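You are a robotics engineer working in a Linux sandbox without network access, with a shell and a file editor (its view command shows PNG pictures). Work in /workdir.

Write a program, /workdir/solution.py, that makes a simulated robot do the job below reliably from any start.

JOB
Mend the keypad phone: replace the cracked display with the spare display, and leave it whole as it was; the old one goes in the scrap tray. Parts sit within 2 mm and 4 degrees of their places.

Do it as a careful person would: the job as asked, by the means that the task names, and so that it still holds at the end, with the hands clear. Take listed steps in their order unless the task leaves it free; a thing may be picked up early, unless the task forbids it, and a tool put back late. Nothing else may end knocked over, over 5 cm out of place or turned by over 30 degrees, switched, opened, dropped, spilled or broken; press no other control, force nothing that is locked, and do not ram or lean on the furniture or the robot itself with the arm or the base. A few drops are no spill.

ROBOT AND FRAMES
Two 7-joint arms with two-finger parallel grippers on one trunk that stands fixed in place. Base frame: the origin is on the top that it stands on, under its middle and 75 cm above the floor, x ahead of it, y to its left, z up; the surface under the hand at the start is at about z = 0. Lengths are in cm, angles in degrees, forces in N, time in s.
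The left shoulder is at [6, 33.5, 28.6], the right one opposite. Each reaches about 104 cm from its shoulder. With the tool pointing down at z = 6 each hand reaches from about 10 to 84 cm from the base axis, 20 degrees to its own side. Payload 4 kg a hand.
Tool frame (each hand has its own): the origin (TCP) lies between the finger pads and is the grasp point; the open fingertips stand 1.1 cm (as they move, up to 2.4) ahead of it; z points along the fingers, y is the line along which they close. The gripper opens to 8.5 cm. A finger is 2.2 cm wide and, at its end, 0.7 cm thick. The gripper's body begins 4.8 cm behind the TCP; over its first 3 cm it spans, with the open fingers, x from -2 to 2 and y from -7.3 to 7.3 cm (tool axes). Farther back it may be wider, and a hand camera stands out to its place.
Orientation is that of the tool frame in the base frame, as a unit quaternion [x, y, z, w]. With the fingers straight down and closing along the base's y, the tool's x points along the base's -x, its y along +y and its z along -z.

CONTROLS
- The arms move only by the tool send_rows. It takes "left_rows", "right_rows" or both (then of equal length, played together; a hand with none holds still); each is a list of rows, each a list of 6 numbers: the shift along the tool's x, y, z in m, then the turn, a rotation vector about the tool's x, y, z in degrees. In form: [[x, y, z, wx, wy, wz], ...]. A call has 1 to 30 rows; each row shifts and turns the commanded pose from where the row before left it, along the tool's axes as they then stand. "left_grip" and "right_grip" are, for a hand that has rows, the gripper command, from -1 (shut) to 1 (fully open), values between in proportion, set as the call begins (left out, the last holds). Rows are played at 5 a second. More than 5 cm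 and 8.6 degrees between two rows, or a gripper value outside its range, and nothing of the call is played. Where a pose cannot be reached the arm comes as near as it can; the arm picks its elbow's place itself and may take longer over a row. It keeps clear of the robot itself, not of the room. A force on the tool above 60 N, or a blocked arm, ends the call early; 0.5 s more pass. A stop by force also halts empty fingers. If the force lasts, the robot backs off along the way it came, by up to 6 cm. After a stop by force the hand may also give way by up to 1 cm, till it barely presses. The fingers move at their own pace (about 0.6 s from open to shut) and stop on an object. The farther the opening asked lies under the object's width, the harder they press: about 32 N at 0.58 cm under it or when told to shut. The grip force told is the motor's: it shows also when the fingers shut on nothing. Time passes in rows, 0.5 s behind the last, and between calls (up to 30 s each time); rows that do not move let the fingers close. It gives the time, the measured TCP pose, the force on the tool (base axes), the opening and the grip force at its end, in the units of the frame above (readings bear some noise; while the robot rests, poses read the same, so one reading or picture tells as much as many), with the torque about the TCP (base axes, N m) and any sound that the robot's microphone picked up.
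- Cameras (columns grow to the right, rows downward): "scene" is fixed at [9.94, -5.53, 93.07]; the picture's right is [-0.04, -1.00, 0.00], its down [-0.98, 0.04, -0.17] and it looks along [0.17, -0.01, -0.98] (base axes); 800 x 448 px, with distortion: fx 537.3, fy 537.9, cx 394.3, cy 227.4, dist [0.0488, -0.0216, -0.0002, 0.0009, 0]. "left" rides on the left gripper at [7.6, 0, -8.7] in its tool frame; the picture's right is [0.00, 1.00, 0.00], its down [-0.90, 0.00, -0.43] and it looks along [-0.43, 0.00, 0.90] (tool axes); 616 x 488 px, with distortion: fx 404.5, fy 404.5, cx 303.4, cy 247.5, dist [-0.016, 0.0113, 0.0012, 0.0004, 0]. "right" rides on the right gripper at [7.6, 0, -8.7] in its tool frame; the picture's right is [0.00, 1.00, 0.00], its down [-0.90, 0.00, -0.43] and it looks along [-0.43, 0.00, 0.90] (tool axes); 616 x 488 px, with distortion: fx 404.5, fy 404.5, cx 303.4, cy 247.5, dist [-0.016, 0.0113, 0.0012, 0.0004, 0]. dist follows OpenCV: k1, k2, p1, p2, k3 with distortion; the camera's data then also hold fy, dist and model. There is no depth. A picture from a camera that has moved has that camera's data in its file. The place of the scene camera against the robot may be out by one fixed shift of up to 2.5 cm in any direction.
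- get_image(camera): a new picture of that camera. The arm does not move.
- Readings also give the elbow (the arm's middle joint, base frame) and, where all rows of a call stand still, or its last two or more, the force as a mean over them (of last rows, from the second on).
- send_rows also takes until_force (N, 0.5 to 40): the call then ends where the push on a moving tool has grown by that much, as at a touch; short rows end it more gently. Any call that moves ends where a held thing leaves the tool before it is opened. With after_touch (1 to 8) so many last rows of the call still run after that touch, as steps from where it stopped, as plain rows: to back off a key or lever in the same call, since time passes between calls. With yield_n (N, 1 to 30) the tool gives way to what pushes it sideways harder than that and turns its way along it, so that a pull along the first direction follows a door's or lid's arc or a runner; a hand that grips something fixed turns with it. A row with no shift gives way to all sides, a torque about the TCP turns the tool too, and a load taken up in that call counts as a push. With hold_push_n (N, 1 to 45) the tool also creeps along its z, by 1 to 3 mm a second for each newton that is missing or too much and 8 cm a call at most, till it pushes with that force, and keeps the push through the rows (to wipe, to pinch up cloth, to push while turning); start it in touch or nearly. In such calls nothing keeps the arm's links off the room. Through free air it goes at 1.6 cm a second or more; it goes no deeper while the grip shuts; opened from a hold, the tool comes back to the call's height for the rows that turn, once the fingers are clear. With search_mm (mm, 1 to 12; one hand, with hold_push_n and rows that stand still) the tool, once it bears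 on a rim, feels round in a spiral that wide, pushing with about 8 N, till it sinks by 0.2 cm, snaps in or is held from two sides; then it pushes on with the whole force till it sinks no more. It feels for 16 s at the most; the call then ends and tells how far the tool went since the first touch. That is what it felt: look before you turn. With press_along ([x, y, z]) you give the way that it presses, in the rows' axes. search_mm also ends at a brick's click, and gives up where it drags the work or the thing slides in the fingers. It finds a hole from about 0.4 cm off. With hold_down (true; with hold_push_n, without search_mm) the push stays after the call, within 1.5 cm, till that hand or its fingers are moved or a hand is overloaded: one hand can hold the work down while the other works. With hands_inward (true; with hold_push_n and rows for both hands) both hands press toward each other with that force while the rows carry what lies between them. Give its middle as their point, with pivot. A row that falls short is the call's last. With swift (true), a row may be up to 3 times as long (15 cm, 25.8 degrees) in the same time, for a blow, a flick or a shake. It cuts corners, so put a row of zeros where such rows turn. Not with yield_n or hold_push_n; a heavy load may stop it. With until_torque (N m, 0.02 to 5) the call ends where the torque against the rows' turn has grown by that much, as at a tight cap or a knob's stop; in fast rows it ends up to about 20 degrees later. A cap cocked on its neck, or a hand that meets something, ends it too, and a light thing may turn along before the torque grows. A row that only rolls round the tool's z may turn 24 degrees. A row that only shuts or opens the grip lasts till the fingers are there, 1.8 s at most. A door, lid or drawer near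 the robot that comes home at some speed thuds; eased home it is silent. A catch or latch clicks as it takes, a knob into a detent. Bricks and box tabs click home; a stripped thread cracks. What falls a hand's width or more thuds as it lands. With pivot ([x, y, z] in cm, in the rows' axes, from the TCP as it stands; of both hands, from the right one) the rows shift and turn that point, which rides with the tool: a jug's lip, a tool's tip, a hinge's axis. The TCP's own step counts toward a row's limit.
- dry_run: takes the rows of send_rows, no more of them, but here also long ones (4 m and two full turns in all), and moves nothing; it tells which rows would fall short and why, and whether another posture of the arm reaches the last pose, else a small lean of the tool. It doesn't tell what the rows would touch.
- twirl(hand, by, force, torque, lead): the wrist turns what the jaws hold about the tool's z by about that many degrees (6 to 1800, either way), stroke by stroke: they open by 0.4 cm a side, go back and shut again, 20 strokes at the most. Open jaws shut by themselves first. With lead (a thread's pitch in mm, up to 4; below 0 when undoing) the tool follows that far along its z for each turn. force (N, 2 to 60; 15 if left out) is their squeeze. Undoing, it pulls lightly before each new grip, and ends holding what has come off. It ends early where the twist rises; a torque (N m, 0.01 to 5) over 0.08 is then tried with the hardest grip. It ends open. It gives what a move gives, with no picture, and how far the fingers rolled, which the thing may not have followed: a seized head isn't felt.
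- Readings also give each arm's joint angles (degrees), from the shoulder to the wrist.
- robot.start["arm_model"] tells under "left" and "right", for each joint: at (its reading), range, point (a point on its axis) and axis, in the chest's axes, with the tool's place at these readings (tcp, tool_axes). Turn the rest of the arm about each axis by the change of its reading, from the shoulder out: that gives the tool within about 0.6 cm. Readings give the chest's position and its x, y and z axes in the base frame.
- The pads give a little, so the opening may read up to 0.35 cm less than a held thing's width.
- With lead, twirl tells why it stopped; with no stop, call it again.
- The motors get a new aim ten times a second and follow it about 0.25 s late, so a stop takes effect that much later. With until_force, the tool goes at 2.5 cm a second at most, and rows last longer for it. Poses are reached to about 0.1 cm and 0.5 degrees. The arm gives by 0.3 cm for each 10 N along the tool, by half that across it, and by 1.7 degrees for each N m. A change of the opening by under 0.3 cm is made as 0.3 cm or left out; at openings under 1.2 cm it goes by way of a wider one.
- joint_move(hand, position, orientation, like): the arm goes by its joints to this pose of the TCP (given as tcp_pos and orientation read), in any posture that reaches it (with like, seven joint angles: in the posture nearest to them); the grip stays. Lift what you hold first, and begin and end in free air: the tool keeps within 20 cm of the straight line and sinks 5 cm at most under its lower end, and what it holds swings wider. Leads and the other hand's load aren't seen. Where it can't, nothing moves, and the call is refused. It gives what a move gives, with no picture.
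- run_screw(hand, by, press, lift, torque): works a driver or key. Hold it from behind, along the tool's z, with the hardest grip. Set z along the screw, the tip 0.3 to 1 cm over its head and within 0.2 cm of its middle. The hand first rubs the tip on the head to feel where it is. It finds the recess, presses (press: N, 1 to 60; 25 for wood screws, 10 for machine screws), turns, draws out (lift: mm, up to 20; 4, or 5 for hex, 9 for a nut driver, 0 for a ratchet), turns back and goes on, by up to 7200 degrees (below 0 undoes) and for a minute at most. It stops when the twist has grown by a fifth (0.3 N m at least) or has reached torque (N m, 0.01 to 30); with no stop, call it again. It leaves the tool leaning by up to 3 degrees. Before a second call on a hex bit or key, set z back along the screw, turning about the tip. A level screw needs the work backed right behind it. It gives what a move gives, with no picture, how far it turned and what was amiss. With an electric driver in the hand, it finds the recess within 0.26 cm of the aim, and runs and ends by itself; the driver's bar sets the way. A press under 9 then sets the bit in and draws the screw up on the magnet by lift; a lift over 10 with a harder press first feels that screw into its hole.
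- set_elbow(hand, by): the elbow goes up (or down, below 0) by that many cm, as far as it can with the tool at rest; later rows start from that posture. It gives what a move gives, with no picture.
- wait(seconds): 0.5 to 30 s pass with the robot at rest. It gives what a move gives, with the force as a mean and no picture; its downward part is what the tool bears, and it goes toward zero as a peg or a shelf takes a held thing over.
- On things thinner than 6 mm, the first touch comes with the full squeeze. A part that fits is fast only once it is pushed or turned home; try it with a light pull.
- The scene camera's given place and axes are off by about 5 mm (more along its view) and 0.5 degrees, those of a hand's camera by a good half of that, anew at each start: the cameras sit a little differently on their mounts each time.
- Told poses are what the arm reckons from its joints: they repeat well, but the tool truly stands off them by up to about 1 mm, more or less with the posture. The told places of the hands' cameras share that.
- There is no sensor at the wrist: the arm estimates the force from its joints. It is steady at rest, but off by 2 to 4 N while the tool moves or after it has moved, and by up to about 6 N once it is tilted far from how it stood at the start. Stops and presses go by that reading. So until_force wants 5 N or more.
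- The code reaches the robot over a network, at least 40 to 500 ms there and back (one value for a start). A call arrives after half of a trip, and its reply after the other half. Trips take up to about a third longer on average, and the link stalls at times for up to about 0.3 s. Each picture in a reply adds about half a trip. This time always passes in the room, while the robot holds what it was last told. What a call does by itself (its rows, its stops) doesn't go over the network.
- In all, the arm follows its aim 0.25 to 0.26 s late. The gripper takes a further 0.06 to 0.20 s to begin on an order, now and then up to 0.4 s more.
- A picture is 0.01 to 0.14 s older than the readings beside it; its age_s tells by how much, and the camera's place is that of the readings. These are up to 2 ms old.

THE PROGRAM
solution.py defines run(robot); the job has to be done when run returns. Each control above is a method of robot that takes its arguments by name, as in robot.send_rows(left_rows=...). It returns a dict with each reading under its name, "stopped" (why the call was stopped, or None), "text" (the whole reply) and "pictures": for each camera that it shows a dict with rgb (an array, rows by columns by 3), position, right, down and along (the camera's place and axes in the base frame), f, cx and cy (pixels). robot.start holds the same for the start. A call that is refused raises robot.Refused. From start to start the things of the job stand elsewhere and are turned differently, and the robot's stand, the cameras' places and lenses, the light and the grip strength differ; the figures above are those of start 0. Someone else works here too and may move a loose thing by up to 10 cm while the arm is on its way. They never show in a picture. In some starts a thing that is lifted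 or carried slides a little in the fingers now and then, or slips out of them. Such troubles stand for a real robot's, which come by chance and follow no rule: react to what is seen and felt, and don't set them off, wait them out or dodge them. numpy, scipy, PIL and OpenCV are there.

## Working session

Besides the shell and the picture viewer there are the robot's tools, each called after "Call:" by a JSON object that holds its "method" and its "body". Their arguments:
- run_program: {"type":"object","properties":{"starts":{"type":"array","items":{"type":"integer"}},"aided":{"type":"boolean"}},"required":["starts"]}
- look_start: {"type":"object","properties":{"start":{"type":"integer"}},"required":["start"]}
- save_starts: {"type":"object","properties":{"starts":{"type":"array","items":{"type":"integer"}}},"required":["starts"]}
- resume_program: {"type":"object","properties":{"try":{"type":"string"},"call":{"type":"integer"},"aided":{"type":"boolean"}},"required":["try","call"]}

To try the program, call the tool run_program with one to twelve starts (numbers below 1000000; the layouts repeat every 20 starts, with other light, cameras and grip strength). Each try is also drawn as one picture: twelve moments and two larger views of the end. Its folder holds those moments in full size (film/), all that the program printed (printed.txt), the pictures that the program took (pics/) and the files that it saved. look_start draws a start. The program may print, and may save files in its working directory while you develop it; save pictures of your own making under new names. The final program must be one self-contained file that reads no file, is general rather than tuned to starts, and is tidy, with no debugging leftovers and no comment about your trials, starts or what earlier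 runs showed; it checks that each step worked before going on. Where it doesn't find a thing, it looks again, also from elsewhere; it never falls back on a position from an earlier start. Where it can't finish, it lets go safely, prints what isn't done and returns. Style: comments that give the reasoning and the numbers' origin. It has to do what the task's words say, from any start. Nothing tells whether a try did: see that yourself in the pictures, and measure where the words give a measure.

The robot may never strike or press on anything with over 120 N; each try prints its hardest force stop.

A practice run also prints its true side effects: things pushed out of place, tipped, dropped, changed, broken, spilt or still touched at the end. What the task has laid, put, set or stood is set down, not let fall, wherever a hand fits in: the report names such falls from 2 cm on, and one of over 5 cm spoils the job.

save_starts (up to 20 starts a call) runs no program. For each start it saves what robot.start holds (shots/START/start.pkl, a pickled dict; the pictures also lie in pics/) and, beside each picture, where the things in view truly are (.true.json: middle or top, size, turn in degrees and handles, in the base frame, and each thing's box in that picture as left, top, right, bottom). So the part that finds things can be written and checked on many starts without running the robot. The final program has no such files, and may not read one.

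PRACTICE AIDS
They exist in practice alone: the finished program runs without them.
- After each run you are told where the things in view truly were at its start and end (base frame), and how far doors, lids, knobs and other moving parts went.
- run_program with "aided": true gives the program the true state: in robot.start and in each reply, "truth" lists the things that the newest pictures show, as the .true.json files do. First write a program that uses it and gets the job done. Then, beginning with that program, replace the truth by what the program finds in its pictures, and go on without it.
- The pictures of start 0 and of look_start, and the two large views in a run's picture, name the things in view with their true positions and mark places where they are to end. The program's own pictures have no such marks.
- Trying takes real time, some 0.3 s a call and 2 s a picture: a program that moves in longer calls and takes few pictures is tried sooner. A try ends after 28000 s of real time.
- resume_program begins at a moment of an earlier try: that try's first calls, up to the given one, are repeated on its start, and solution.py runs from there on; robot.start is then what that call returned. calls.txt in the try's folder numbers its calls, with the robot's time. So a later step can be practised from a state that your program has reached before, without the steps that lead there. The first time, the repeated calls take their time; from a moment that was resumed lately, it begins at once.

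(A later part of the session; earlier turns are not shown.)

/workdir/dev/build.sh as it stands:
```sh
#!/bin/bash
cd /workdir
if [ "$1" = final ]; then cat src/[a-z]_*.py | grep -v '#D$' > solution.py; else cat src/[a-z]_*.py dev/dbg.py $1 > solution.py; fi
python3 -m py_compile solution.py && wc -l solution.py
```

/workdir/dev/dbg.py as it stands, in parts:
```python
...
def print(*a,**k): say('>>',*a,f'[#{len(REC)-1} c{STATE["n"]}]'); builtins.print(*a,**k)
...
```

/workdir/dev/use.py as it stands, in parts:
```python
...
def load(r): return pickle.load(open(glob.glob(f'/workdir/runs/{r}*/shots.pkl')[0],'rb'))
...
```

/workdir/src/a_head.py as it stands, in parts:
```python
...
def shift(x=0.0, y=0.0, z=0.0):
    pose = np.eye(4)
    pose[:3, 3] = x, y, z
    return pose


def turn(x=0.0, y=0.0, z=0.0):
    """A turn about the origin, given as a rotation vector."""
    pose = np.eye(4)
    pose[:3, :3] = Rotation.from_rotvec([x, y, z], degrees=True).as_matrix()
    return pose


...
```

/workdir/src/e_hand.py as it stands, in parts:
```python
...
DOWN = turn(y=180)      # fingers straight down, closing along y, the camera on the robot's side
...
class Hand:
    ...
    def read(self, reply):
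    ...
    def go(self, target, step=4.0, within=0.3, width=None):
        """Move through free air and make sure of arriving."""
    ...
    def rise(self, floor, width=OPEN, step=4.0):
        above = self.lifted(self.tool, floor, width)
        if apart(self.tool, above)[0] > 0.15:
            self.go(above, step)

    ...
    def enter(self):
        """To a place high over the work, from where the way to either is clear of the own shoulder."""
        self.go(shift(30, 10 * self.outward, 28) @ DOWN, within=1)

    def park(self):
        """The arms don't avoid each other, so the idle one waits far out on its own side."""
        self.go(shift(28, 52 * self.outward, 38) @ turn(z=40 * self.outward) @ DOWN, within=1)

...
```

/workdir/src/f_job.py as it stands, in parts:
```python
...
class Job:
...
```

Call:
{"method": "save_starts", "body": {"starts": [21,22,23,25,26,28,29,31,32,33,34,35,36,37,38,39,40,42,48,51]}}

```text
shots/21: start.pkl, pics/000_scene.true.json, pics/000_right.true.json, pics/000_left.true.json
shots/22: start.pkl, pics/000_scene.true.json, pics/000_right.true.json, pics/000_left.true.json
shots/23: start.pkl, pics/000_scene.true.json, pics/000_right.true.json, pics/000_left.true.json
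shots/25: start.pkl, pics/000_scene.true.json, pics/000_right.true.json, pics/000_left.true.json
shots/26: start.pkl, pics/000_scene.true.json, pics/000_right.true.json, pics/000_left.true.json
shots/28: start.pkl, pics/000_scene.true.json, pics/000_right.true.json, pics/000_left.true.json
shots/29: start.pkl, pics/000_scene.true.json, pics/000_right.true.json, pics/000_left.true.json
shots/31: start.pkl, pics/000_scene.true.json, pics/000_right.true.json, pics/000_left.true.json
shots/32: start.pkl, pics/000_scene.true.json, pics/000_right.true.json, pics/000_left.true.json
shots/33: start.pkl, pics/000_scene.true.json, pics/000_right.true.json, pics/000_left.true.json
shots/34: start.pkl, pics/000_scene.true.json, pics/000_right.true.json, pics/000_left.true.json
shots/35: start.pkl, pics/000_scene.true.json, pics/000_right.true.json, pics/000_left.true.json
shots/36: start.pkl, pics/000_scene.true.json, pics/000_right.true.json, pics/000_left.true.json
shots/37: start.pkl, pics/000_scene.true.json, pics/000_right.true.json, pics/000_left.true.json
shots/38: start.pkl, pics/000_scene.true.json, pics/000_right.true.json, pics/000_left.true.json
shots/39: start.pkl, pics/000_scene.true.json, pics/000_right.true.json, pics/000_left.true.json
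shots/40: start.pkl, pics/000_scene.true.json, pics/000_right.true.json, pics/000_left.true.json
shots/42: start.pkl, pics/000_scene.true.json, pics/000_right.true.json, pics/000_left.true.json
shots/48: start.pkl, pics/000_scene.true.json, pics/000_right.true.json, pics/000_left.true.json
shots/51: start.pkl, pics/000_scene.true.json, pics/000_right.true.json, pics/000_left.true.json
```

```bash
cd /workdir; python3 - <<'E'
import pickle,glob,numpy as np,collections
L=[];fam=collections.defaultdict(list)
for p in sorted(glob.glob('shots/*/start.pkl'),key=lambda p:int(p.split('/')[1])):
    s=pickle.load(open(p,'rb')); n=int(p.split('/')[1])
    L.append(s['left_joint angles']+list(s['left_tcp_pos'])); r=np.array(s['right_joint angles'])
    k=(int(np.sign(r[1])),int(np.sign(r[2])),int(np.sign(r[5])),int(np.sign(r[6])))
    fam[k].append((n,np.r_[r,s['right_tcp_pos']]))
L=np.array(L); print('left',len(L),L.min(0).round(),L.max(0).round())
for k,v in fam.items():
    a=np.array([x[1] for x in v]); print(k,[x[0] for x in v]); print('   ',a.min(0).round(),a.max(0).round())
E
```

```text
left 60 [ -5.  11. -44.  47.  -3.  69. 128.  36.   1.  25.] [ 38.  39.   8.  92.  22.  96. 150.  54.  16.  35.]
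(1, -1, 1, 1) [0, 1, 4, 6, 7, 9, 10, 12, 13, 14, 16, 17, 21, 22, 23, 25, 26, 29, 30, 35, 40, 42, 50, 70, 90, 110, 130, 133, 150, 153, 170, 190, 210, 230, 250, 270, 290, 310, 330]
    [-52.  21. -93.  82.  20.  73. 131.  41. -32.  25.] [-24.  44. -54. 100.  44.  91. 150.  54. -20.  35.]
(1, 1, 1, -1) [2, 3, 8, 11, 19, 31, 32, 33, 34, 36, 38, 39, 48, 51, 173, 350]
    [  12.   14.   53.   76.  -29.   70. -152.   40.  -49.   24.] [  42.   33.   76.  102.  -12.   89. -141.   54.  -35.   35.]
(-1, 1, 1, 1) [5, 15, 18, 37]
    [114. -40.  71.  98.  28.  87. 130.  36. -33.  29.] [122. -30.  83. 103.  39.  90. 137.  43. -26.  35.]
(-1, -1, 1, -1) [28]
    [-109.  -40.  -61.  101.  -35.   99. -132.   35.  -30.   34.] [-109.  -40.  -61.  101.  -35.   99. -132.   35.  -30.   34.]
```

```bash
cd /workdir; cat > /tmp/xpost.py <<'E'

def _run(robot):
    job=Job(robot); h=job.right
    def rep(tag,r): builtins.print(tag,r['t'],np.round(r['right_joint angles']).tolist(),r['right_elbow'],r['right_tcp_pos'],r['stopped'])
    rep('start',robot.start)
    h.rise(33); h.park(); rep('parked',robot.wait(seconds=0.5))
    T=shift(28,-52,38)@turn(z=-40)@DOWN
    try:
        r=robot.joint_move(hand='right',position=[float(x) for x in T[:3,3]],orientation=[float(x) for x in Rotation.from_matrix(T[:3,:3]).as_quat()],like=[-50,35,-90,115,35,70,130])
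        rep('joint',r); builtins.print(r['text'][:300].replace('\n',' | ')); h.read(r); h.aim=h.tool
    except robot.Refused as e: builtins.print('refused',e)
    job.left.rise(33); job.left.enter(); job.left.park(); h.enter(); rep('entered',robot.wait(seconds=0.5))
    h.go(shift(19.6,14.8,10)@turn(z=-31)@DOWN); rep('far',robot.wait(seconds=0.5))
    h.go(shift(30,-10,10)@turn(z=-90)@DOWN); rep('turned',robot.wait(seconds=0.5))
    h.enter(); h.park(); rep('parked',robot.wait(seconds=0.5))
E
dev/build.sh /tmp/xpost.py
```

```text
1318 solution.py
```

Call:
{"method": "run_program", "body": {"starts": [0,173,5,28], "aided": true}}

```text
start 0: the program ran to its end; ended at 36 s after 16 calls; force stops 0; side effects: none; picture: runs/044_start0/film.png
truly, at the start (base frame, cm): spare display middle [26.5, 11.3, 1.3], turned -86.0 degrees; keypad middle [26.2, -5.0, 2.3], turned -90.0 degrees; display bezel middle [31.3, -5.0, 2.2], turned -90.0 degrees; phone cover middle [28.8, -5.0, 2.2], turned -90.0 degrees; cracked display middle [31.5, -5.0, 2.2], turned -90.0 degrees; scrap top [27.6, -21.6, 0.4], turned -90.0 degrees; leaflet middle [57.3, -4.9, 13.3], turned -97.0 degrees; scrap tray middle [27.6, -21.6, 1.1], turned -90.0 degrees; parts mat middle [31.6, 16.2, 0.6], turned -86.0 degrees; keypad phone middle [28.8, -5.0, 1.5], turned -90.0 degrees
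truly, at the end (base frame, cm): spare display middle [26.5, 11.3, 1.3], turned -86.0 degrees; keypad middle [26.2, -5.0, 2.3], turned -90.0 degrees; display bezel middle [31.3, -5.0, 2.2], turned -90.0 degrees; phone cover middle [28.8, -5.0, 2.2], turned -90.0 degrees; cracked display middle [31.5, -5.0, 2.2], turned -90.0 degrees; scrap top [27.6, -21.6, 0.4], turned -90.0 degrees; short cover plate middle [26.1, 51.2, 1.2], turned -90.0 degrees; aerial module middle [35.9, 51.4, 1.3], turned -90.0 degrees; side key module middle [35.9, 56.2, 1.3], turned -90.0 degrees; parts mat middle [35.3, 53.0, 0.6], turned -90.0 degrees; card reader middle [44.5, 52.6, 1.2], turned -90.0 degrees; shield can middle [44.5, 47.2, 1.2], turned -90.0 degrees
start 0.0 [-50.0, 43.0, -92.0, 99.0, 43.0, 84.0, 132.0] [23.38, -55.39, 59.7] [44.14, -31.79, 26.12] None
parked 5.7 [-104.0, 39.0, -117.0, 94.0, 35.0, 103.0, 130.0] [-1.82, -58.22, 61.41] [28.06, -51.96, 38.05] None
joint 7.6 [-103.0, 40.0, -118.0, 95.0, 36.0, 104.0, 129.0] [-1.6, -58.59, 61.19] [28.05, -51.96, 38.05] None
t: 7.6 | left_tcp_pos: [44.59, 11.19, 30.27] | left_orientation: [0.001, 1.0, -0.001, 0.0] | left_ft_force: [0.2, -0.9, 1.0] | left_wrist_torque: [0.21, 0.16, -0.05] | left_grip_width: 8.5 | left_finger_force: 0.1 | left_joint angles: [1.8, 24.2, -41.8, 83.1, 16.1, 78.8, 135.9] | left_elbow: [22.91, 33.19, 67.1] | ri
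entered 18.9 [-16.0, 20.0, -78.0, 105.0, 21.0, 72.0, 112.0] [19.21, -37.89, 68.3] [30.07, -10.06, 27.81] None
far 23.1 [49.0, 46.0, -42.0, 92.0, 35.0, 56.0, 46.0] [26.2, -10.81, 58.11] [19.56, 14.91, 10.15] None
turned 27.1 [20.0, 26.0, -30.0, 124.0, 23.0, 35.0, 23.0] [23.41, -27.31, 66.49] [29.97, -10.09, 9.91] None
parked 35.9 [10.0, -6.0, 46.0, 98.0, 5.0, 87.0, 176.0] [1.89, -34.5, 70.39] [27.89, -52.04, 37.85] None
END calls 16 pictures 0 t 35.9

start 173: the program ran to its end; ended at 49 s after 15 calls; force stops 0; side effects: none; picture: runs/044_start173/film.png
truly, at the start (base frame, cm): spare display middle [15.1, 6.7, 1.3], turned -70.0 degrees; keypad middle [21.2, -5.0, 2.3], turned -90.0 degrees; display bezel middle [26.3, -5.0, 2.2], turned -90.0 degrees; phone cover middle [23.8, -5.0, 2.2], turned -90.0 degrees; cracked display middle [26.5, -5.0, 2.2], turned -90.0 degrees; scrap top [13.5, -17.5, 0.4], turned -80.0 degrees; leaflet middle [52.7, -0.7, 13.3], turned -92.0 degrees
truly, at the end (base frame, cm): spare display middle [15.1, 6.7, 1.3], turned -70.0 degrees; keypad middle [21.2, -5.0, 2.3], turned -90.0 degrees; display bezel middle [26.3, -5.0, 2.2], turned -90.0 degrees; phone cover middle [23.8, -5.0, 2.2], turned -90.0 degrees; cracked display middle [26.5, -5.0, 2.2], turned -90.0 degrees; scrap top [13.5, -17.5, 0.4], turned -80.0 degrees; aerial module middle [30.9, 51.4, 1.3], turned -90.0 degrees; side key module middle [30.9, 56.2, 1.3], turned -90.0 degrees; short cover plate middle [21.1, 51.2, 1.2], turned -90.0 degrees; parts mat middle [30.3, 53.0, 0.6], turned -90.0 degrees; card reader middle [39.5, 52.6, 1.2], turned -90.0 degrees; shield can middle [39.5, 47.2, 1.2], turned -90.0 degrees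; teal housing middle [25.8, 73.0, 1.5], turned -90.0 degrees
start 0.0 [18.0, 32.0, 53.0, 83.0, -26.0, 78.0, -144.0] [28.1, -26.6, 63.8] [53.14, -44.31, 25.85] None
parked 6.2 [60.0, 14.0, 121.0, 98.0, -12.0, 90.0, -159.0] [12.49, -24.7, 69.29] [28.02, -51.97, 37.97] None
joint 21.5 [-101.0, 43.0, -120.0, 95.0, 38.0, 106.0, 124.0] [-0.8, -60.59, 59.7] [28.0, -51.98, 37.99] None
t: 21.5 | left_tcp_pos: [53.81, 7.61, 34.18] | left_orientation: [-0.001, 1.0, -0.001, 0.001] | left_ft_force: [-0.3, -0.3, -0.3] | left_wrist_torque: [0.08, -0.09, -0.02] | left_grip_width: 8.53 | left_finger_force: 0.1 | left_joint angles: [14.3, 35.5, -30.1, 54.6, 17.0, 93.4, 141.5] | left_elbow: [29.59, 27.61, 
entered 31.8 [-17.0, 21.0, -80.0, 105.0, 22.0, 72.0, 111.0] [19.59, -38.29, 68.11] [29.9, -10.04, 27.88] None
far 35.5 [49.0, 46.0, -43.0, 92.0, 36.0, 56.0, 46.0] [26.29, -10.7, 57.88] [19.43, 14.73, 9.95] None
turned 39.8 [20.0, 26.0, -31.0, 124.0, 23.0, 35.0, 22.0] [23.6, -27.3, 66.41] [30.07, -9.97, 9.89] None
parked 49.0 [9.0, -6.0, 45.0, 97.0, 4.0, 87.0, 176.0] [2.3, -34.31, 70.5] [28.11, -52.04, 38.0] None
END calls 15 pictures 0 t 49.0

start 5: the program ran to its end; ended at 41 s after 15 calls; force stops 0; side effects: none; picture: runs/044_start5/film.png
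truly, at the start (base frame, cm): spare display middle [20.8, 6.7, 1.3], turned -73.0 degrees; keypad middle [26.2, -5.0, 2.3], turned -90.0 degrees; display bezel middle [31.3, -5.0, 2.2], turned -90.0 degrees; phone cover middle [28.8, -5.0, 2.2], turned -90.0 degrees; cracked display middle [31.5, -5.0, 2.2], turned -90.0 degrees; scrap top [36.4, -19.7, 0.4], turned -91.0 degrees; scrap tray middle [36.4, -19.7, 1.1], turned -91.0 degrees; leaflet middle [55.9, -7.6, 13.3], turned -88.0 degrees; keypad phone middle [28.8, -5.0, 1.5], turned -90.0 degrees; parts mat middle [24.8, 12.6, 0.6], turned -73.0 degrees
truly, at the end (base frame, cm): spare display middle [20.8, 6.7, 1.3], turned -73.0 degrees; keypad middle [26.2, -5.0, 2.3], turned -90.0 degrees; display bezel middle [31.3, -5.0, 2.2], turned -90.0 degrees; phone cover middle [28.8, -5.0, 2.2], turned -90.0 degrees; cracked display middle [31.5, -5.0, 2.2], turned -90.0 degrees; scrap top [36.4, -19.7, 0.4], turned -91.0 degrees; short cover plate middle [26.1, 51.2, 1.2], turned -90.0 degrees; aerial module middle [35.9, 51.4, 1.3], turned -90.0 degrees; side key module middle [35.9, 56.2, 1.3], turned -90.0 degrees; parts mat middle [35.3, 53.0, 0.6], turned -90.0 degrees; card reader middle [44.5, 52.6, 1.2], turned -90.0 degrees; shield can middle [44.5, 47.2, 1.2], turned -90.0 degrees; teal housing middle [30.8, 73.0, 1.5], turned -90.0 degrees
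start 0.0 [122.0, -40.0, 83.0, 100.0, 39.0, 87.0, 137.0] [20.81, -54.81, 61.4] [43.26, -32.88, 29.22] None
parked 5.2 [71.0, -40.0, 58.0, 98.0, 34.0, 104.0, 129.0] [-1.7, -58.51, 61.18] [27.95, -51.94, 37.98] None
joint 14.1 [-101.0, 43.0, -120.0, 95.0, 38.0, 106.0, 125.0] [-0.98, -60.3, 59.91] [28.02, -51.99, 37.97] None
t: 14.1 | left_tcp_pos: [45.41, 7.33, 35.47] | left_orientation: [0.0, 1.0, 0.0, 0.0] | left_ft_force: [0.0, 0.0, 0.0] | left_wrist_torque: [0.02, 0.01, -0.03] | left_grip_width: 8.51 | left_finger_force: 0.0 | left_joint angles: [38.1, 21.6, 8.2, 70.7, -3.0, 87.8, 149.6] | left_elbow: [18.61, 23.79, 67.7] | right_tc
entered 24.0 [-17.0, 21.0, -80.0, 104.0, 22.0, 73.0, 111.0] [19.8, -38.3, 68.01] [30.08, -10.01, 28.0] None
far 28.0 [49.0, 46.0, -43.0, 92.0, 36.0, 56.0, 45.0] [26.39, -10.88, 57.99] [19.79, 14.8, 10.04] None
turned 32.0 [20.0, 26.0, -31.0, 124.0, 23.0, 35.0, 23.0] [23.61, -27.41, 66.4] [30.13, -10.02, 10.02] None
parked 41.0 [8.0, -6.0, 44.0, 97.0, 4.0, 87.0, 175.0] [2.09, -34.31, 70.51] [28.03, -52.0, 38.03] None
END calls 15 pictures 0 t 41.0

start 28: the program ran to its end; ended at 44 s after 15 calls; force stops 0; side effects: none; picture: runs/044_start28/film.png
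truly, at the start (base frame, cm): spare display middle [11.8, 9.7, 1.3], turned -101.0 degrees; keypad middle [21.2, -5.0, 2.3], turned -90.0 degrees; display bezel middle [26.3, -5.0, 2.2], turned -90.0 degrees; phone cover middle [23.8, -5.0, 2.2], turned -90.0 degrees; cracked display middle [26.5, -5.0, 2.2], turned -90.0 degrees; scrap top [28.4, -26.2, 0.4], turned -70.0 degrees; leaflet middle [52.8, 0.1, 13.3], turned -90.0 degrees; scrap tray middle [28.4, -26.2, 1.1], turned -70.0 degrees; keypad phone middle [23.8, -5.0, 1.5], turned -90.0 degrees; parts mat middle [18.1, 13.1, 0.6], turned -101.0 degrees
truly, at the end (base frame, cm): spare display middle [11.8, 9.7, 1.3], turned -101.0 degrees; keypad middle [21.2, -5.0, 2.3], turned -90.0 degrees; display bezel middle [26.3, -5.0, 2.2], turned -90.0 degrees; phone cover middle [23.8, -5.0, 2.2], turned -90.0 degrees; cracked display middle [26.5, -5.0, 2.2], turned -90.0 degrees; scrap top [28.4, -26.2, 0.4], turned -70.0 degrees; aerial module middle [30.9, 51.4, 1.3], turned -90.0 degrees; side key module middle [30.9, 56.2, 1.3], turned -90.0 degrees; short cover plate middle [21.1, 51.2, 1.2], turned -90.0 degrees; parts mat middle [30.3, 53.0, 0.6], turned -90.0 degrees; card reader middle [39.5, 52.6, 1.2], turned -90.0 degrees; shield can middle [39.5, 47.2, 1.2], turned -90.0 degrees; teal housing middle [25.8, 73.0, 1.5], turned -90.0 degrees
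start 0.0 [-109.0, -40.0, -61.0, 101.0, -35.0, 99.0, -132.0] [13.99, -6.79, 60.49] [35.28, -29.51, 34.17] None
parked 3.5 [-146.0, -26.0, -67.0, 95.0, -24.0, 96.0, -141.0] [21.49, -21.39, 66.01] [28.02, -52.02, 37.99] None
joint 17.7 [-101.0, 43.0, -120.0, 95.0, 38.0, 106.0, 125.0] [-0.98, -60.3, 59.9] [27.99, -51.96, 37.97] None
t: 17.7 | left_tcp_pos: [45.22, 8.76, 32.77] | left_orientation: [-0.001, 1.0, 0.001, 0.002] | left_ft_force: [-0.2, 0.1, 0.1] | left_wrist_torque: [-0.01, -0.04, 0.02] | left_grip_width: 8.51 | left_finger_force: 0.0 | left_joint angles: [19.5, 22.0, -18.6, 76.5, 7.1, 82.6, 142.1] | left_elbow: [20.92, 28.31, 67.7
entered 28.3 [-17.0, 20.0, -79.0, 105.0, 21.0, 72.0, 112.0] [19.0, -38.19, 68.31] [29.69, -10.03, 28.0] None
far 32.0 [49.0, 46.0, -42.0, 92.0, 36.0, 56.0, 46.0] [26.1, -10.82, 58.19] [19.6, 14.81, 10.14] None
turned 35.6 [20.0, 26.0, -30.0, 124.0, 23.0, 35.0, 23.0] [23.41, -27.32, 66.4] [30.04, -9.98, 9.94] None
parked 44.0 [9.0, -6.0, 45.0, 97.0, 4.0, 87.0, 176.0] [2.19, -34.3, 70.49] [27.95, -51.96, 37.92] None
END calls 15 pictures 0 t 44.0
```

View /workdir/runs/044_start28/film.png

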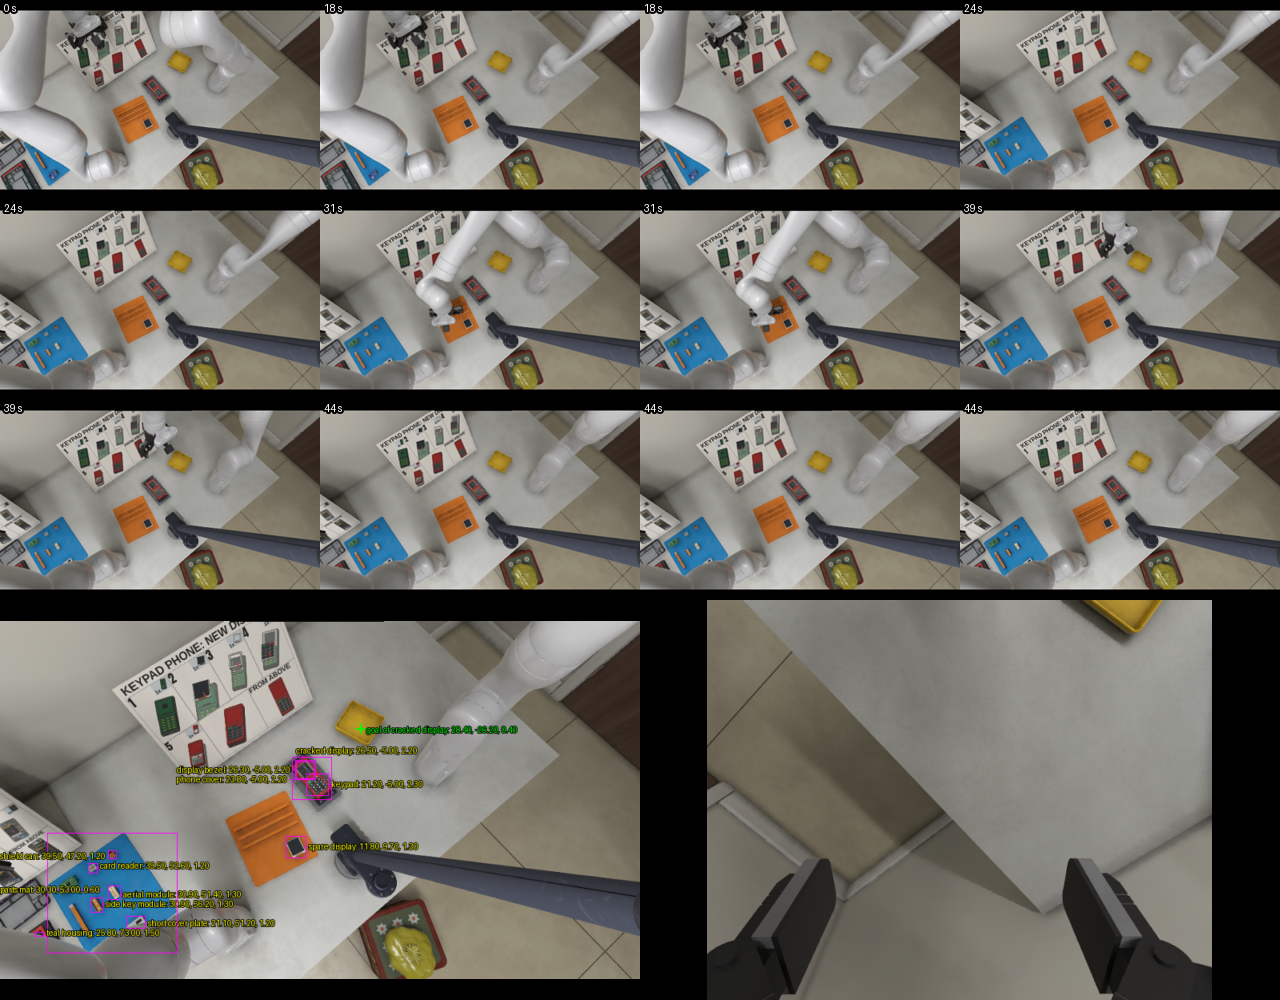

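```bash
cd /workdir; ls; wc -l src/*.py; cat dev/build.sh; cat dev/ed.py; cat dev/use.py
```

```text
__pycache__
dev
pics
runs
shots
solution.py
src
start0
   73 src/a_head.py
   72 src/b_models.py
  126 src/c_things.py
  256 src/d_view.py
  168 src/e_hand.py
  561 src/f_job.py
 1256 total
#!/bin/bash
cd /workdir
if [ "$1" = final ]; then cat src/[a-z]_*.py | grep -v '#D$' > solution.py; else cat src/[a-z]_*.py dev/dbg.py $1 > solution.py; fi
python3 -m py_compile solution.py && wc -l solution.py
def sub(f,a,b,n=1):
    f={'a':'src/a_head.py','b':'src/b_models.py','c':'src/c_things.py','d':'src/d_view.py','e':'src/e_hand.py','f':'src/f_job.py'}.get(f,f)
    s=open(f).read(); assert a in s,(f,a); open(f,'w').write(s.replace(a,b,n))
def between(f,a,b,new):
    f={'a':'src/a_head.py','b':'src/b_models.py','c':'src/c_things.py','d':'src/d_view.py','e':'src/e_hand.py','f':'src/f_job.py'}.get(f,f)
    s=open(f).read(); i=s.index(a); j=s.index(b,i) if b else len(s); open(f,'w').write(s[:i]+new+s[j:])
import sys,os,pickle,glob
sys.path.insert(0,'/workdir/dev')
for f in sorted(glob.glob('/workdir/src/[a-z]_*.py')): exec(compile(open(f).read(),f,'exec'))
from sh import sheet
np.set_printoptions(precision=3,suppress=True,linewidth=200)
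def load(r): return pickle.load(open(glob.glob(f'/workdir/runs/{r}*/shots.pkl')[0],'rb'))
def tool_of(s):
    T=shift(*s['tcp']); T[:3,:3]=s['R']; return T
def show(T): return np.r_[T[:3,3],angles(T)].round(3)
def overlay(view,items,sc=3,pad=25,crop=True):
    im=cv2.resize(view.picture['rgb'],None,fx=sc,fy=sc,interpolation=cv2.INTER_CUBIC); fr=cv2.resize(view.free,None,fx=sc,fy=sc,interpolation=cv2.INTER_NEAREST)
    im[fr<.5]=(im[fr<.5]*.7+np.array([0,0,70])).astype(np.uint8); allp=[]
    for m,T in items:
        if len(m.edges):
            pl,w,f,c=match_edges(view,m,T,2); px=view.project(carry(T,pl)); miss=(px*w).sum(1)-f
            for p,mm,cc in zip(px,miss,c): cv2.circle(im,tuple(((p+.5)*sc-.5).round().astype(int)),1+(sc>2),(0,255,255) if abs(mm)<.8 and cc>.1 else (255,0,255),-1)
            allp.append(px)
        if len(m.spots):
            px=view.project(carry(T,m.spots[:,:3])); allp.append(px)
            for p in px: cv2.circle(im,tuple(((p+.5)*sc-.5).round().astype(int)),2,(0,0,255),-1)
    if crop and allp:
        a=np.vstack(allp)
        if len(a):
            lo=np.maximum(a.min(0)-pad,0).astype(int)*sc; hi=(a.max(0)+pad).astype(int)*sc; im=im[lo[1]:hi[1],lo[0]:hi[0]]
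    return im
LASTF=[]
def note(*a,**k):
    if 'fits' in k: LASTF[:]=k['fits']
def hide_fingers(v,T,w):
    tip=float(np.interp(w,[0,2,3.6,4.2,5,6,7,8.5],[2.44,2.44,2.32,2.25,2.11,1.92,1.66,1.1])); h=w/2
    for sd in (-1,1):
        v.hide(carry(T,block((-1.15,1.15),(sd*(h-.03),sd*(h+.8)),(tip+.03,tip-3.8))))
        v.hide(carry(T,np.vstack([block((-1.0,1.0),(sd*(h+.3),sd*(h+1.7)),[tip-1]),block((-1.9,1.9),(sd*(h+.3),sd*(h+4)),[tip-6])])))
def rec(r):
    R=pickle.load(open(glob.glob(f'/workdir/runs/{r}*/rec.pkl')[0],'rb')); return R
def rview(e):
    v=View(e['pic'],e['camera']); h,w=v.free.shape
    v.free=np.unpackbits(e['free'])[:h*w].reshape(h,w).astype(np.float32); return v
def model_of(n):
    return globals()[n] if n!='PHONE' else draw_board(True)
```

```bash
cd /workdir; cat src/a_head.py src/b_models.py src/c_things.py
```

```text
"""Mend the keypad phone: swap its cracked display for the spare one.

The phone is a stack: display, bezel (snaps on; its tongue lies under the
keypad), keypad, cover (snaps on).  The parts come off from the top and wait on
the parts mat, the cracked display goes into the scrap tray, and the stack is
built up again on the spare.

The seats leave only about 0.6 mm of play, far less than the cameras' errors.  So
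every part has a drawn model that is fitted to the hand camera's picture, and a
part is steered onto its seat by where it and the phone lie in the same picture.

Lengths are in cm, angles in degrees, forces in N; a pose is a 4 x 4 matrix.
"""
from contextlib import suppress

import cv2
import numpy as np
from scipy.spatial.transform import Rotation


# ------------------------------------------------------------------ poses

def shift(x=0.0, y=0.0, z=0.0):
    pose = np.eye(4)
    pose[:3, 3] = x, y, z
    return pose


def turn(x=0.0, y=0.0, z=0.0):
    """A turn about the origin, given as a rotation vector."""
    pose = np.eye(4)
    pose[:3, :3] = Rotation.from_rotvec([x, y, z], degrees=True).as_matrix()
    return pose


def inverse(pose):
    return np.linalg.inv(pose)


def carry(pose, points):
    return np.asarray(points, float) @ pose[:3, :3].T + pose[:3, 3]


def angles(pose):
    return Rotation.from_matrix(pose[:3, :3]).as_rotvec(degrees=True)


def yaw_of(pose):
    return np.degrees(np.arctan2(-pose[0, 1], pose[1, 1]))


def tilt_of(pose):
    return np.degrees(np.arccos(np.clip(abs(pose[2, 2]), 0, 1)))


def levelled(pose):
    return shift(*pose[:3, 3]) @ turn(z=yaw_of(pose))


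def outline(pose, half_x, half_y):
    """A rectangle round a pose, as seen from above."""
    corners = [(half_x, half_y, 0), (half_x, -half_y, 0), (-half_x, -half_y, 0), (-half_x, half_y, 0)]
    return carry(pose, corners)[:, :2].astype(np.float32)


def overlap(outline_a, outline_b):
    return cv2.intersectConvexConvex(outline_a, outline_b)[0] > 0


def ramp(value, low, high):
    return np.clip((value - low) / (high - low), 0, 1)


# ------------------------------------------------------------------ what things look like

HUES = {"red": 2, "orange": 26, "yellow": 46, "green": 143}
COLOURS = list(HUES) + ["light", "dark", "any"]


def colour_shares(rgb):
    """How well each pixel fits each of COLOURS, from 0 to 1; the bare table is rgb (1, 1, 1)."""
    hsv = cv2.cvtColor(np.maximum(rgb, 1e-3).astype(np.float32), cv2.COLOR_RGB2HSV)
    hue, saturation, value = np.moveaxis(hsv, -1, 0)
    vivid = ramp(saturation, 0.25, 0.45) * ramp(value, 0.12, 0.25)
    shares = [vivid * np.exp(-(((hue - own + 180) % 360 - 180) / (40 if name == "green" else 14)) ** 2)
              for name, own in HUES.items()]
    bright = ramp(value, 0.35, 0.6)
    return np.stack(shares + [(1 - vivid) * bright, (1 - vivid) * (1 - bright), np.ones_like(hue)])


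class Model:
    """A thing's looks in its own frame (x along it, z = 0 on its top): edges, spots and patches of colour."""

    def __init__(self, length, width, height, slack=1.5):
        self.length, self.width, self.height = length, width, height
        self.slack = slack                  # px by which a true edge may miss the drawn one
        self.edges = np.zeros((0, 12))      # place, along, outward, wall's depth, inner and outer colour
        self.spots = np.zeros((0, 6))       # place, half length and width of its window, colour channel
        self.patches = np.zeros((0, 4))     # place, colour
        self.solids = [(-length / 2, length / 2, -width / 2, width / 2)]    # what hides the things under it

    def edge(self, start, end, outward, inner, outer="any", wall=0.0):
        """A straight edge.  Where the wall under it faces the camera, the wall's foot is the outline."""
        start, end = np.array(start, float), np.array(end, float)
        length = np.linalg.norm(end - start)
        count = int(np.clip(length / 0.2, 2, 24))
        rows = [[*(start + (end - start) * (i + 0.5) / count), *((end - start) / length), *outward,
                 wall, COLOURS.index(inner), COLOURS.index(outer)] for i in range(count)]
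        self.edges = np.vstack([self.edges, rows])

    def box(self, near, far, half, z, inner, outer="any", wall=0.0, corner=0.2, hole=False, sides="nfrl"):
        """The near, far, right and left edge of a rectangle or a hole, without its corners."""
        out = -1 if hole else 1
        for side, x, way in (("n", near, -out), ("f", far, out)):
            if side in sides:
                self.edge((x, corner - half, z), (x, half - corner, z), (way, 0, 0), inner, outer, wall)
        for side, y, way in (("r", -half, -out), ("l", half, out)):
            if side in sides:
                self.edge((near + corner, y, z), (far - corner, y, z), (0, way, 0), inner, outer, wall)

    def spot(self, place, half_length, half_width, channel):
        self.spots = np.vstack([self.spots, [*place, half_length, half_width, channel]])

    def patch(self, xs, ys, colour, z=0.0):
        self.patches = np.vstack([self.patches, [[x, y, z, COLOURS.index(colour)] for x in xs for y in ys]])

    def add(self, other, pose):
        """Take in another model, shifted or stretched into this one's frame."""
        for kind in ("edges", "spots", "patches"):
            rows = getattr(other, kind).copy()
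            rows[:, :3] = carry(pose, rows[:, :3])
            setattr(self, kind, np.vstack([getattr(self, kind), rows]))
        return self

    def outline(self, pose, margin=0.0):
        return outline(pose, self.length / 2 + margin, self.width / 2 + margin)

    def corners(self):
        return block((-self.length / 2, self.length / 2), (-self.width / 2, self.width / 2), (-self.height, 0))


def block(xs, ys, zs):
    return np.array([[x, y, z] for x in xs for y in ys for z in zs], float)


# The figures below were measured on hand camera pictures of each part from several sides.  A
# part's x points from the keypad end of the phone (near) to its display end (far).

def draw_cover():
    cover = Model(11.6, 5.0, 0.8, slack=2)
    cover.box(-5.80, 5.80, 2.484, -0.07, "red", wall=0.8, corner=0.8)
    cover.box(-4.948, -0.327, 1.939, 0.0, "red", hole=True)             # window for the keys
    cover.box(0.791, 4.808, 1.959, 0.0, "red", wall=0.17, hole=True)    # window with the glass
    cover.patch((-5.35, 0.0, 0.5, 5.1), (-1.5, -0.9, 0.9, 1.5), "red")
    cover.patch((-4, -2, 2, 4), (-2.2, 2.2), "red")
    cover.solids = [(-5.8, -4.9, -2.5, 2.5), (-0.3, 0.8, -2.5, 2.5), (4.8, 5.8, -2.5, 2.5),
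                    (-5.8, 5.8, -2.5, -2.0), (-5.8, 5.8, 2.0, 2.5)]
    return cover


def draw_keypad():
    keypad = Model(5.3, 4.2, 0.72)
    signs = [[(-1.848, -1.275), (-1.847, 0.009), (-1.744, 1.292)],      # centroid of each key's white sign
             [(-0.917, -1.278), (-0.922, 0.008), (-0.869, 1.286)],
             [(0.001, -1.269), (0.012, 0.005), (-0.005, 1.274)],
             [(0.928, -1.291), (0.922, 0.001), (0.901, 1.290)],
             [(1.884, -1.270), (1.860, 0.025), (1.882, 1.285)]]
    for row in range(-2, 3):
        for column in range(-1, 2):
            x, y = 0.9 * row, 1.3 * column
            colour = ("red", "dark", "green")[column + 1] if row == 2 else "dark"
            keypad.spot((*signs[row + 2][column + 1], 0.0), 0.33, 0.42, 2)
            keypad.patch([x], [y - 0.42, y + 0.42], colour)
            if abs(row) == 2:
                end = 2.267 * row / 2
                keypad.edge((end, y - 0.42, -0.06), (end, y + 0.42, -0.06), (row / 2, 0, 0), colour, "light", 0.21)
            if column:
                side = 1.875 * column
                keypad.edge((x - 0.22, side, -0.06), (x + 0.22, side, -0.06), (0, column, 0), colour, "light", 0.21)
    for colour, y in (("red", -1.3), ("green", 1.3)):                   # these tell which way round it lies
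        keypad.patch((1.6, 2.1), (y - 0.42, y + 0.42), colour)
    keypad.patch((-2.47, 2.55), (-1.6, -0.8, 0, 0.8, 1.6), "light", z=-0.38)        # its white base
    keypad.patch((-1.35, -0.45, 0.45, 1.35), (-2.02, 2.02), "light", z=-0.38)
    return keypad


def draw_squeezed_keypad(squeeze, endwise):
    """A grip of 23 N makes the rubber 3.5 % narrower, one of 39 N 4.9 %; each % looks like 1 mm more distance."""
    stretch = np.ones(4)
    stretch[0 if endwise else 1] = 0.984 - 0.00085 * squeeze
    return Model(KEYPAD.length, KEYPAD.width, KEYPAD.height).add(KEYPAD, np.diag(stretch))


def draw_bezel():
    bezel = Model(5.05, 4.3, 0.44)
    bezel.box(-2.524, 2.524, 2.173, 0.0, "light", sides="frl")          # its bright walls mirror what is near
    bezel.box(-1.742, 1.984, 1.589, 0.0, "light", hole=True)
    bezel.edge((-3.03, -0.95, -0.4), (-3.03, 0.95, -0.4), (-1, 0, 0), "light")      # the tongue
    bezel.patch((-2.8, -2.3, -1.95, 2.25), (-0.8, 0, 0.8), "light")
    bezel.patch((-1.5, 0, 1.5), (-1.88, 1.88), "light")
    bezel.solids = [(-3.05, 2.55, -2.2, 2.2)]
    return bezel


def draw_display():
    """Its outline is left out: in the phone the seat's white rim runs right beside it."""
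    display = Model(4.4, 3.6, 0.39)
    display.box(-1.784, 2.080, 1.638, 0.0, "dark", "light")             # the screen
    display.box(-2.137, -1.889, 0.9, 0.0, "orange", "light", corner=0.1, sides="nf")    # the tab
    display.patch((-1.2, 0, 1.5), (-1.1, 0.3, 1.1), "dark")
    display.patch([-2.01], (-0.6, -0.3, 0, 0.3, 0.6), "orange")
    display.patch([-2.0], (-1.5, -1.2, 1.2, 1.5), "light")
    return display


def draw_display_back():
    back = Model(4.4, 3.6, 0.39)
    back.box(-2.2, 2.2, 1.8, 0.0, "light")
    back.patch((-1.5, 0, 1.5), (-1.2, 0, 1.2), "light")
    return back


def draw_board(pads):
    """The phone's green board; its frame is the phone's.  Without pads: only what shows beside a keypad."""
    board = Model(11.9, 5.0, 0.95)
    board.box(-5.591, 5.591, 2.25, -0.107, "green", "dark", corner=0.4, sides="n")
    board.box(-5.346, 5.346, 2.2, 0.066, "light", "green", wall=0.066, corner=0.3, sides="n")
    if pads:
        board.box(-5.263, -0.4, 2.129, 0.066, "light", "green", wall=0.066, corner=0.3, hole=True, sides="nrl")
        for x in -2.822 + 0.9 * np.arange(-2, 3):
            for y in (-1.3, 0, 1.3):
                board.spot((x, y, 0.0), 0.42, 0.42, 0)
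                board.patch([x], [y], "yellow")
            board.patch([x], (-0.65, 0.65), "green")
    return board


def draw_mat():
    mat = Model(20.0, 18.0, 0.3, slack=3)
    mat.box(-10, 10, 9, 0.0, "orange", wall=0.2, corner=1.0)
    for x in RIBS:                                                      # these tell which way round it lies
        mat.box(x - 0.4, x + 0.4, 8, RIB_HEIGHT, "orange", "orange", corner=0.5, sides="nf")
    mat.patch((-9, -2, 9), (-8, -4, 0, 4, 8), "orange")
    return mat


def draw_tray():
    tray = Model(11.0, 10.0, 2.2, slack=5)
    tray.box(-5.5, 5.5, 5.0, 0.0, "yellow", wall=2.1, corner=1.0)
    tray.patch((-3.5, 0, 3.5), (-3, 0, 3), "yellow", z=-1.8)
    return tray


def draw_fingers():
    """The outline of the fully open pads in the tool frame: 2.2 wide, tips 1.1 ahead of the TCP."""
    fingers = Model(2.2, 8.5, 3.73)
    for side in (-1, 1):
        y = 4.25 * side
        fingers.edge((0.6, y, 1.1), (-0.6, y, 1.1), (0, 0, 1), "dark")
        fingers.edge((-1.1, y, 0.5), (-1.1, y, -2.5), (-1, 0, 0), "dark")
        fingers.edge((0.951, y + 0.05 * side, 0.951), (0.951, y + 0.66 * side, 0.951), (1, 0, 1), "dark")
        fingers.edge((-1.1, y + 0.03 * side, -2.632), (-1.1, y + 0.3 * side, -2.632), (-1, 0, -1), "dark")
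    return fingers


RIBS, RIB_HEIGHT = (0.5, 3.2, 5.9), 0.75
COVER, KEYPAD, BEZEL, DISPLAY = draw_cover(), draw_keypad(), draw_bezel(), draw_display()
DISPLAY_BACK, MAT, TRAY, FINGERS = draw_display_back(), draw_mat(), draw_tray(), draw_fingers()
PLATE = Model(16.4, 8.4, 1.0)       # of the fixture that holds the phone; only its size is needed
```

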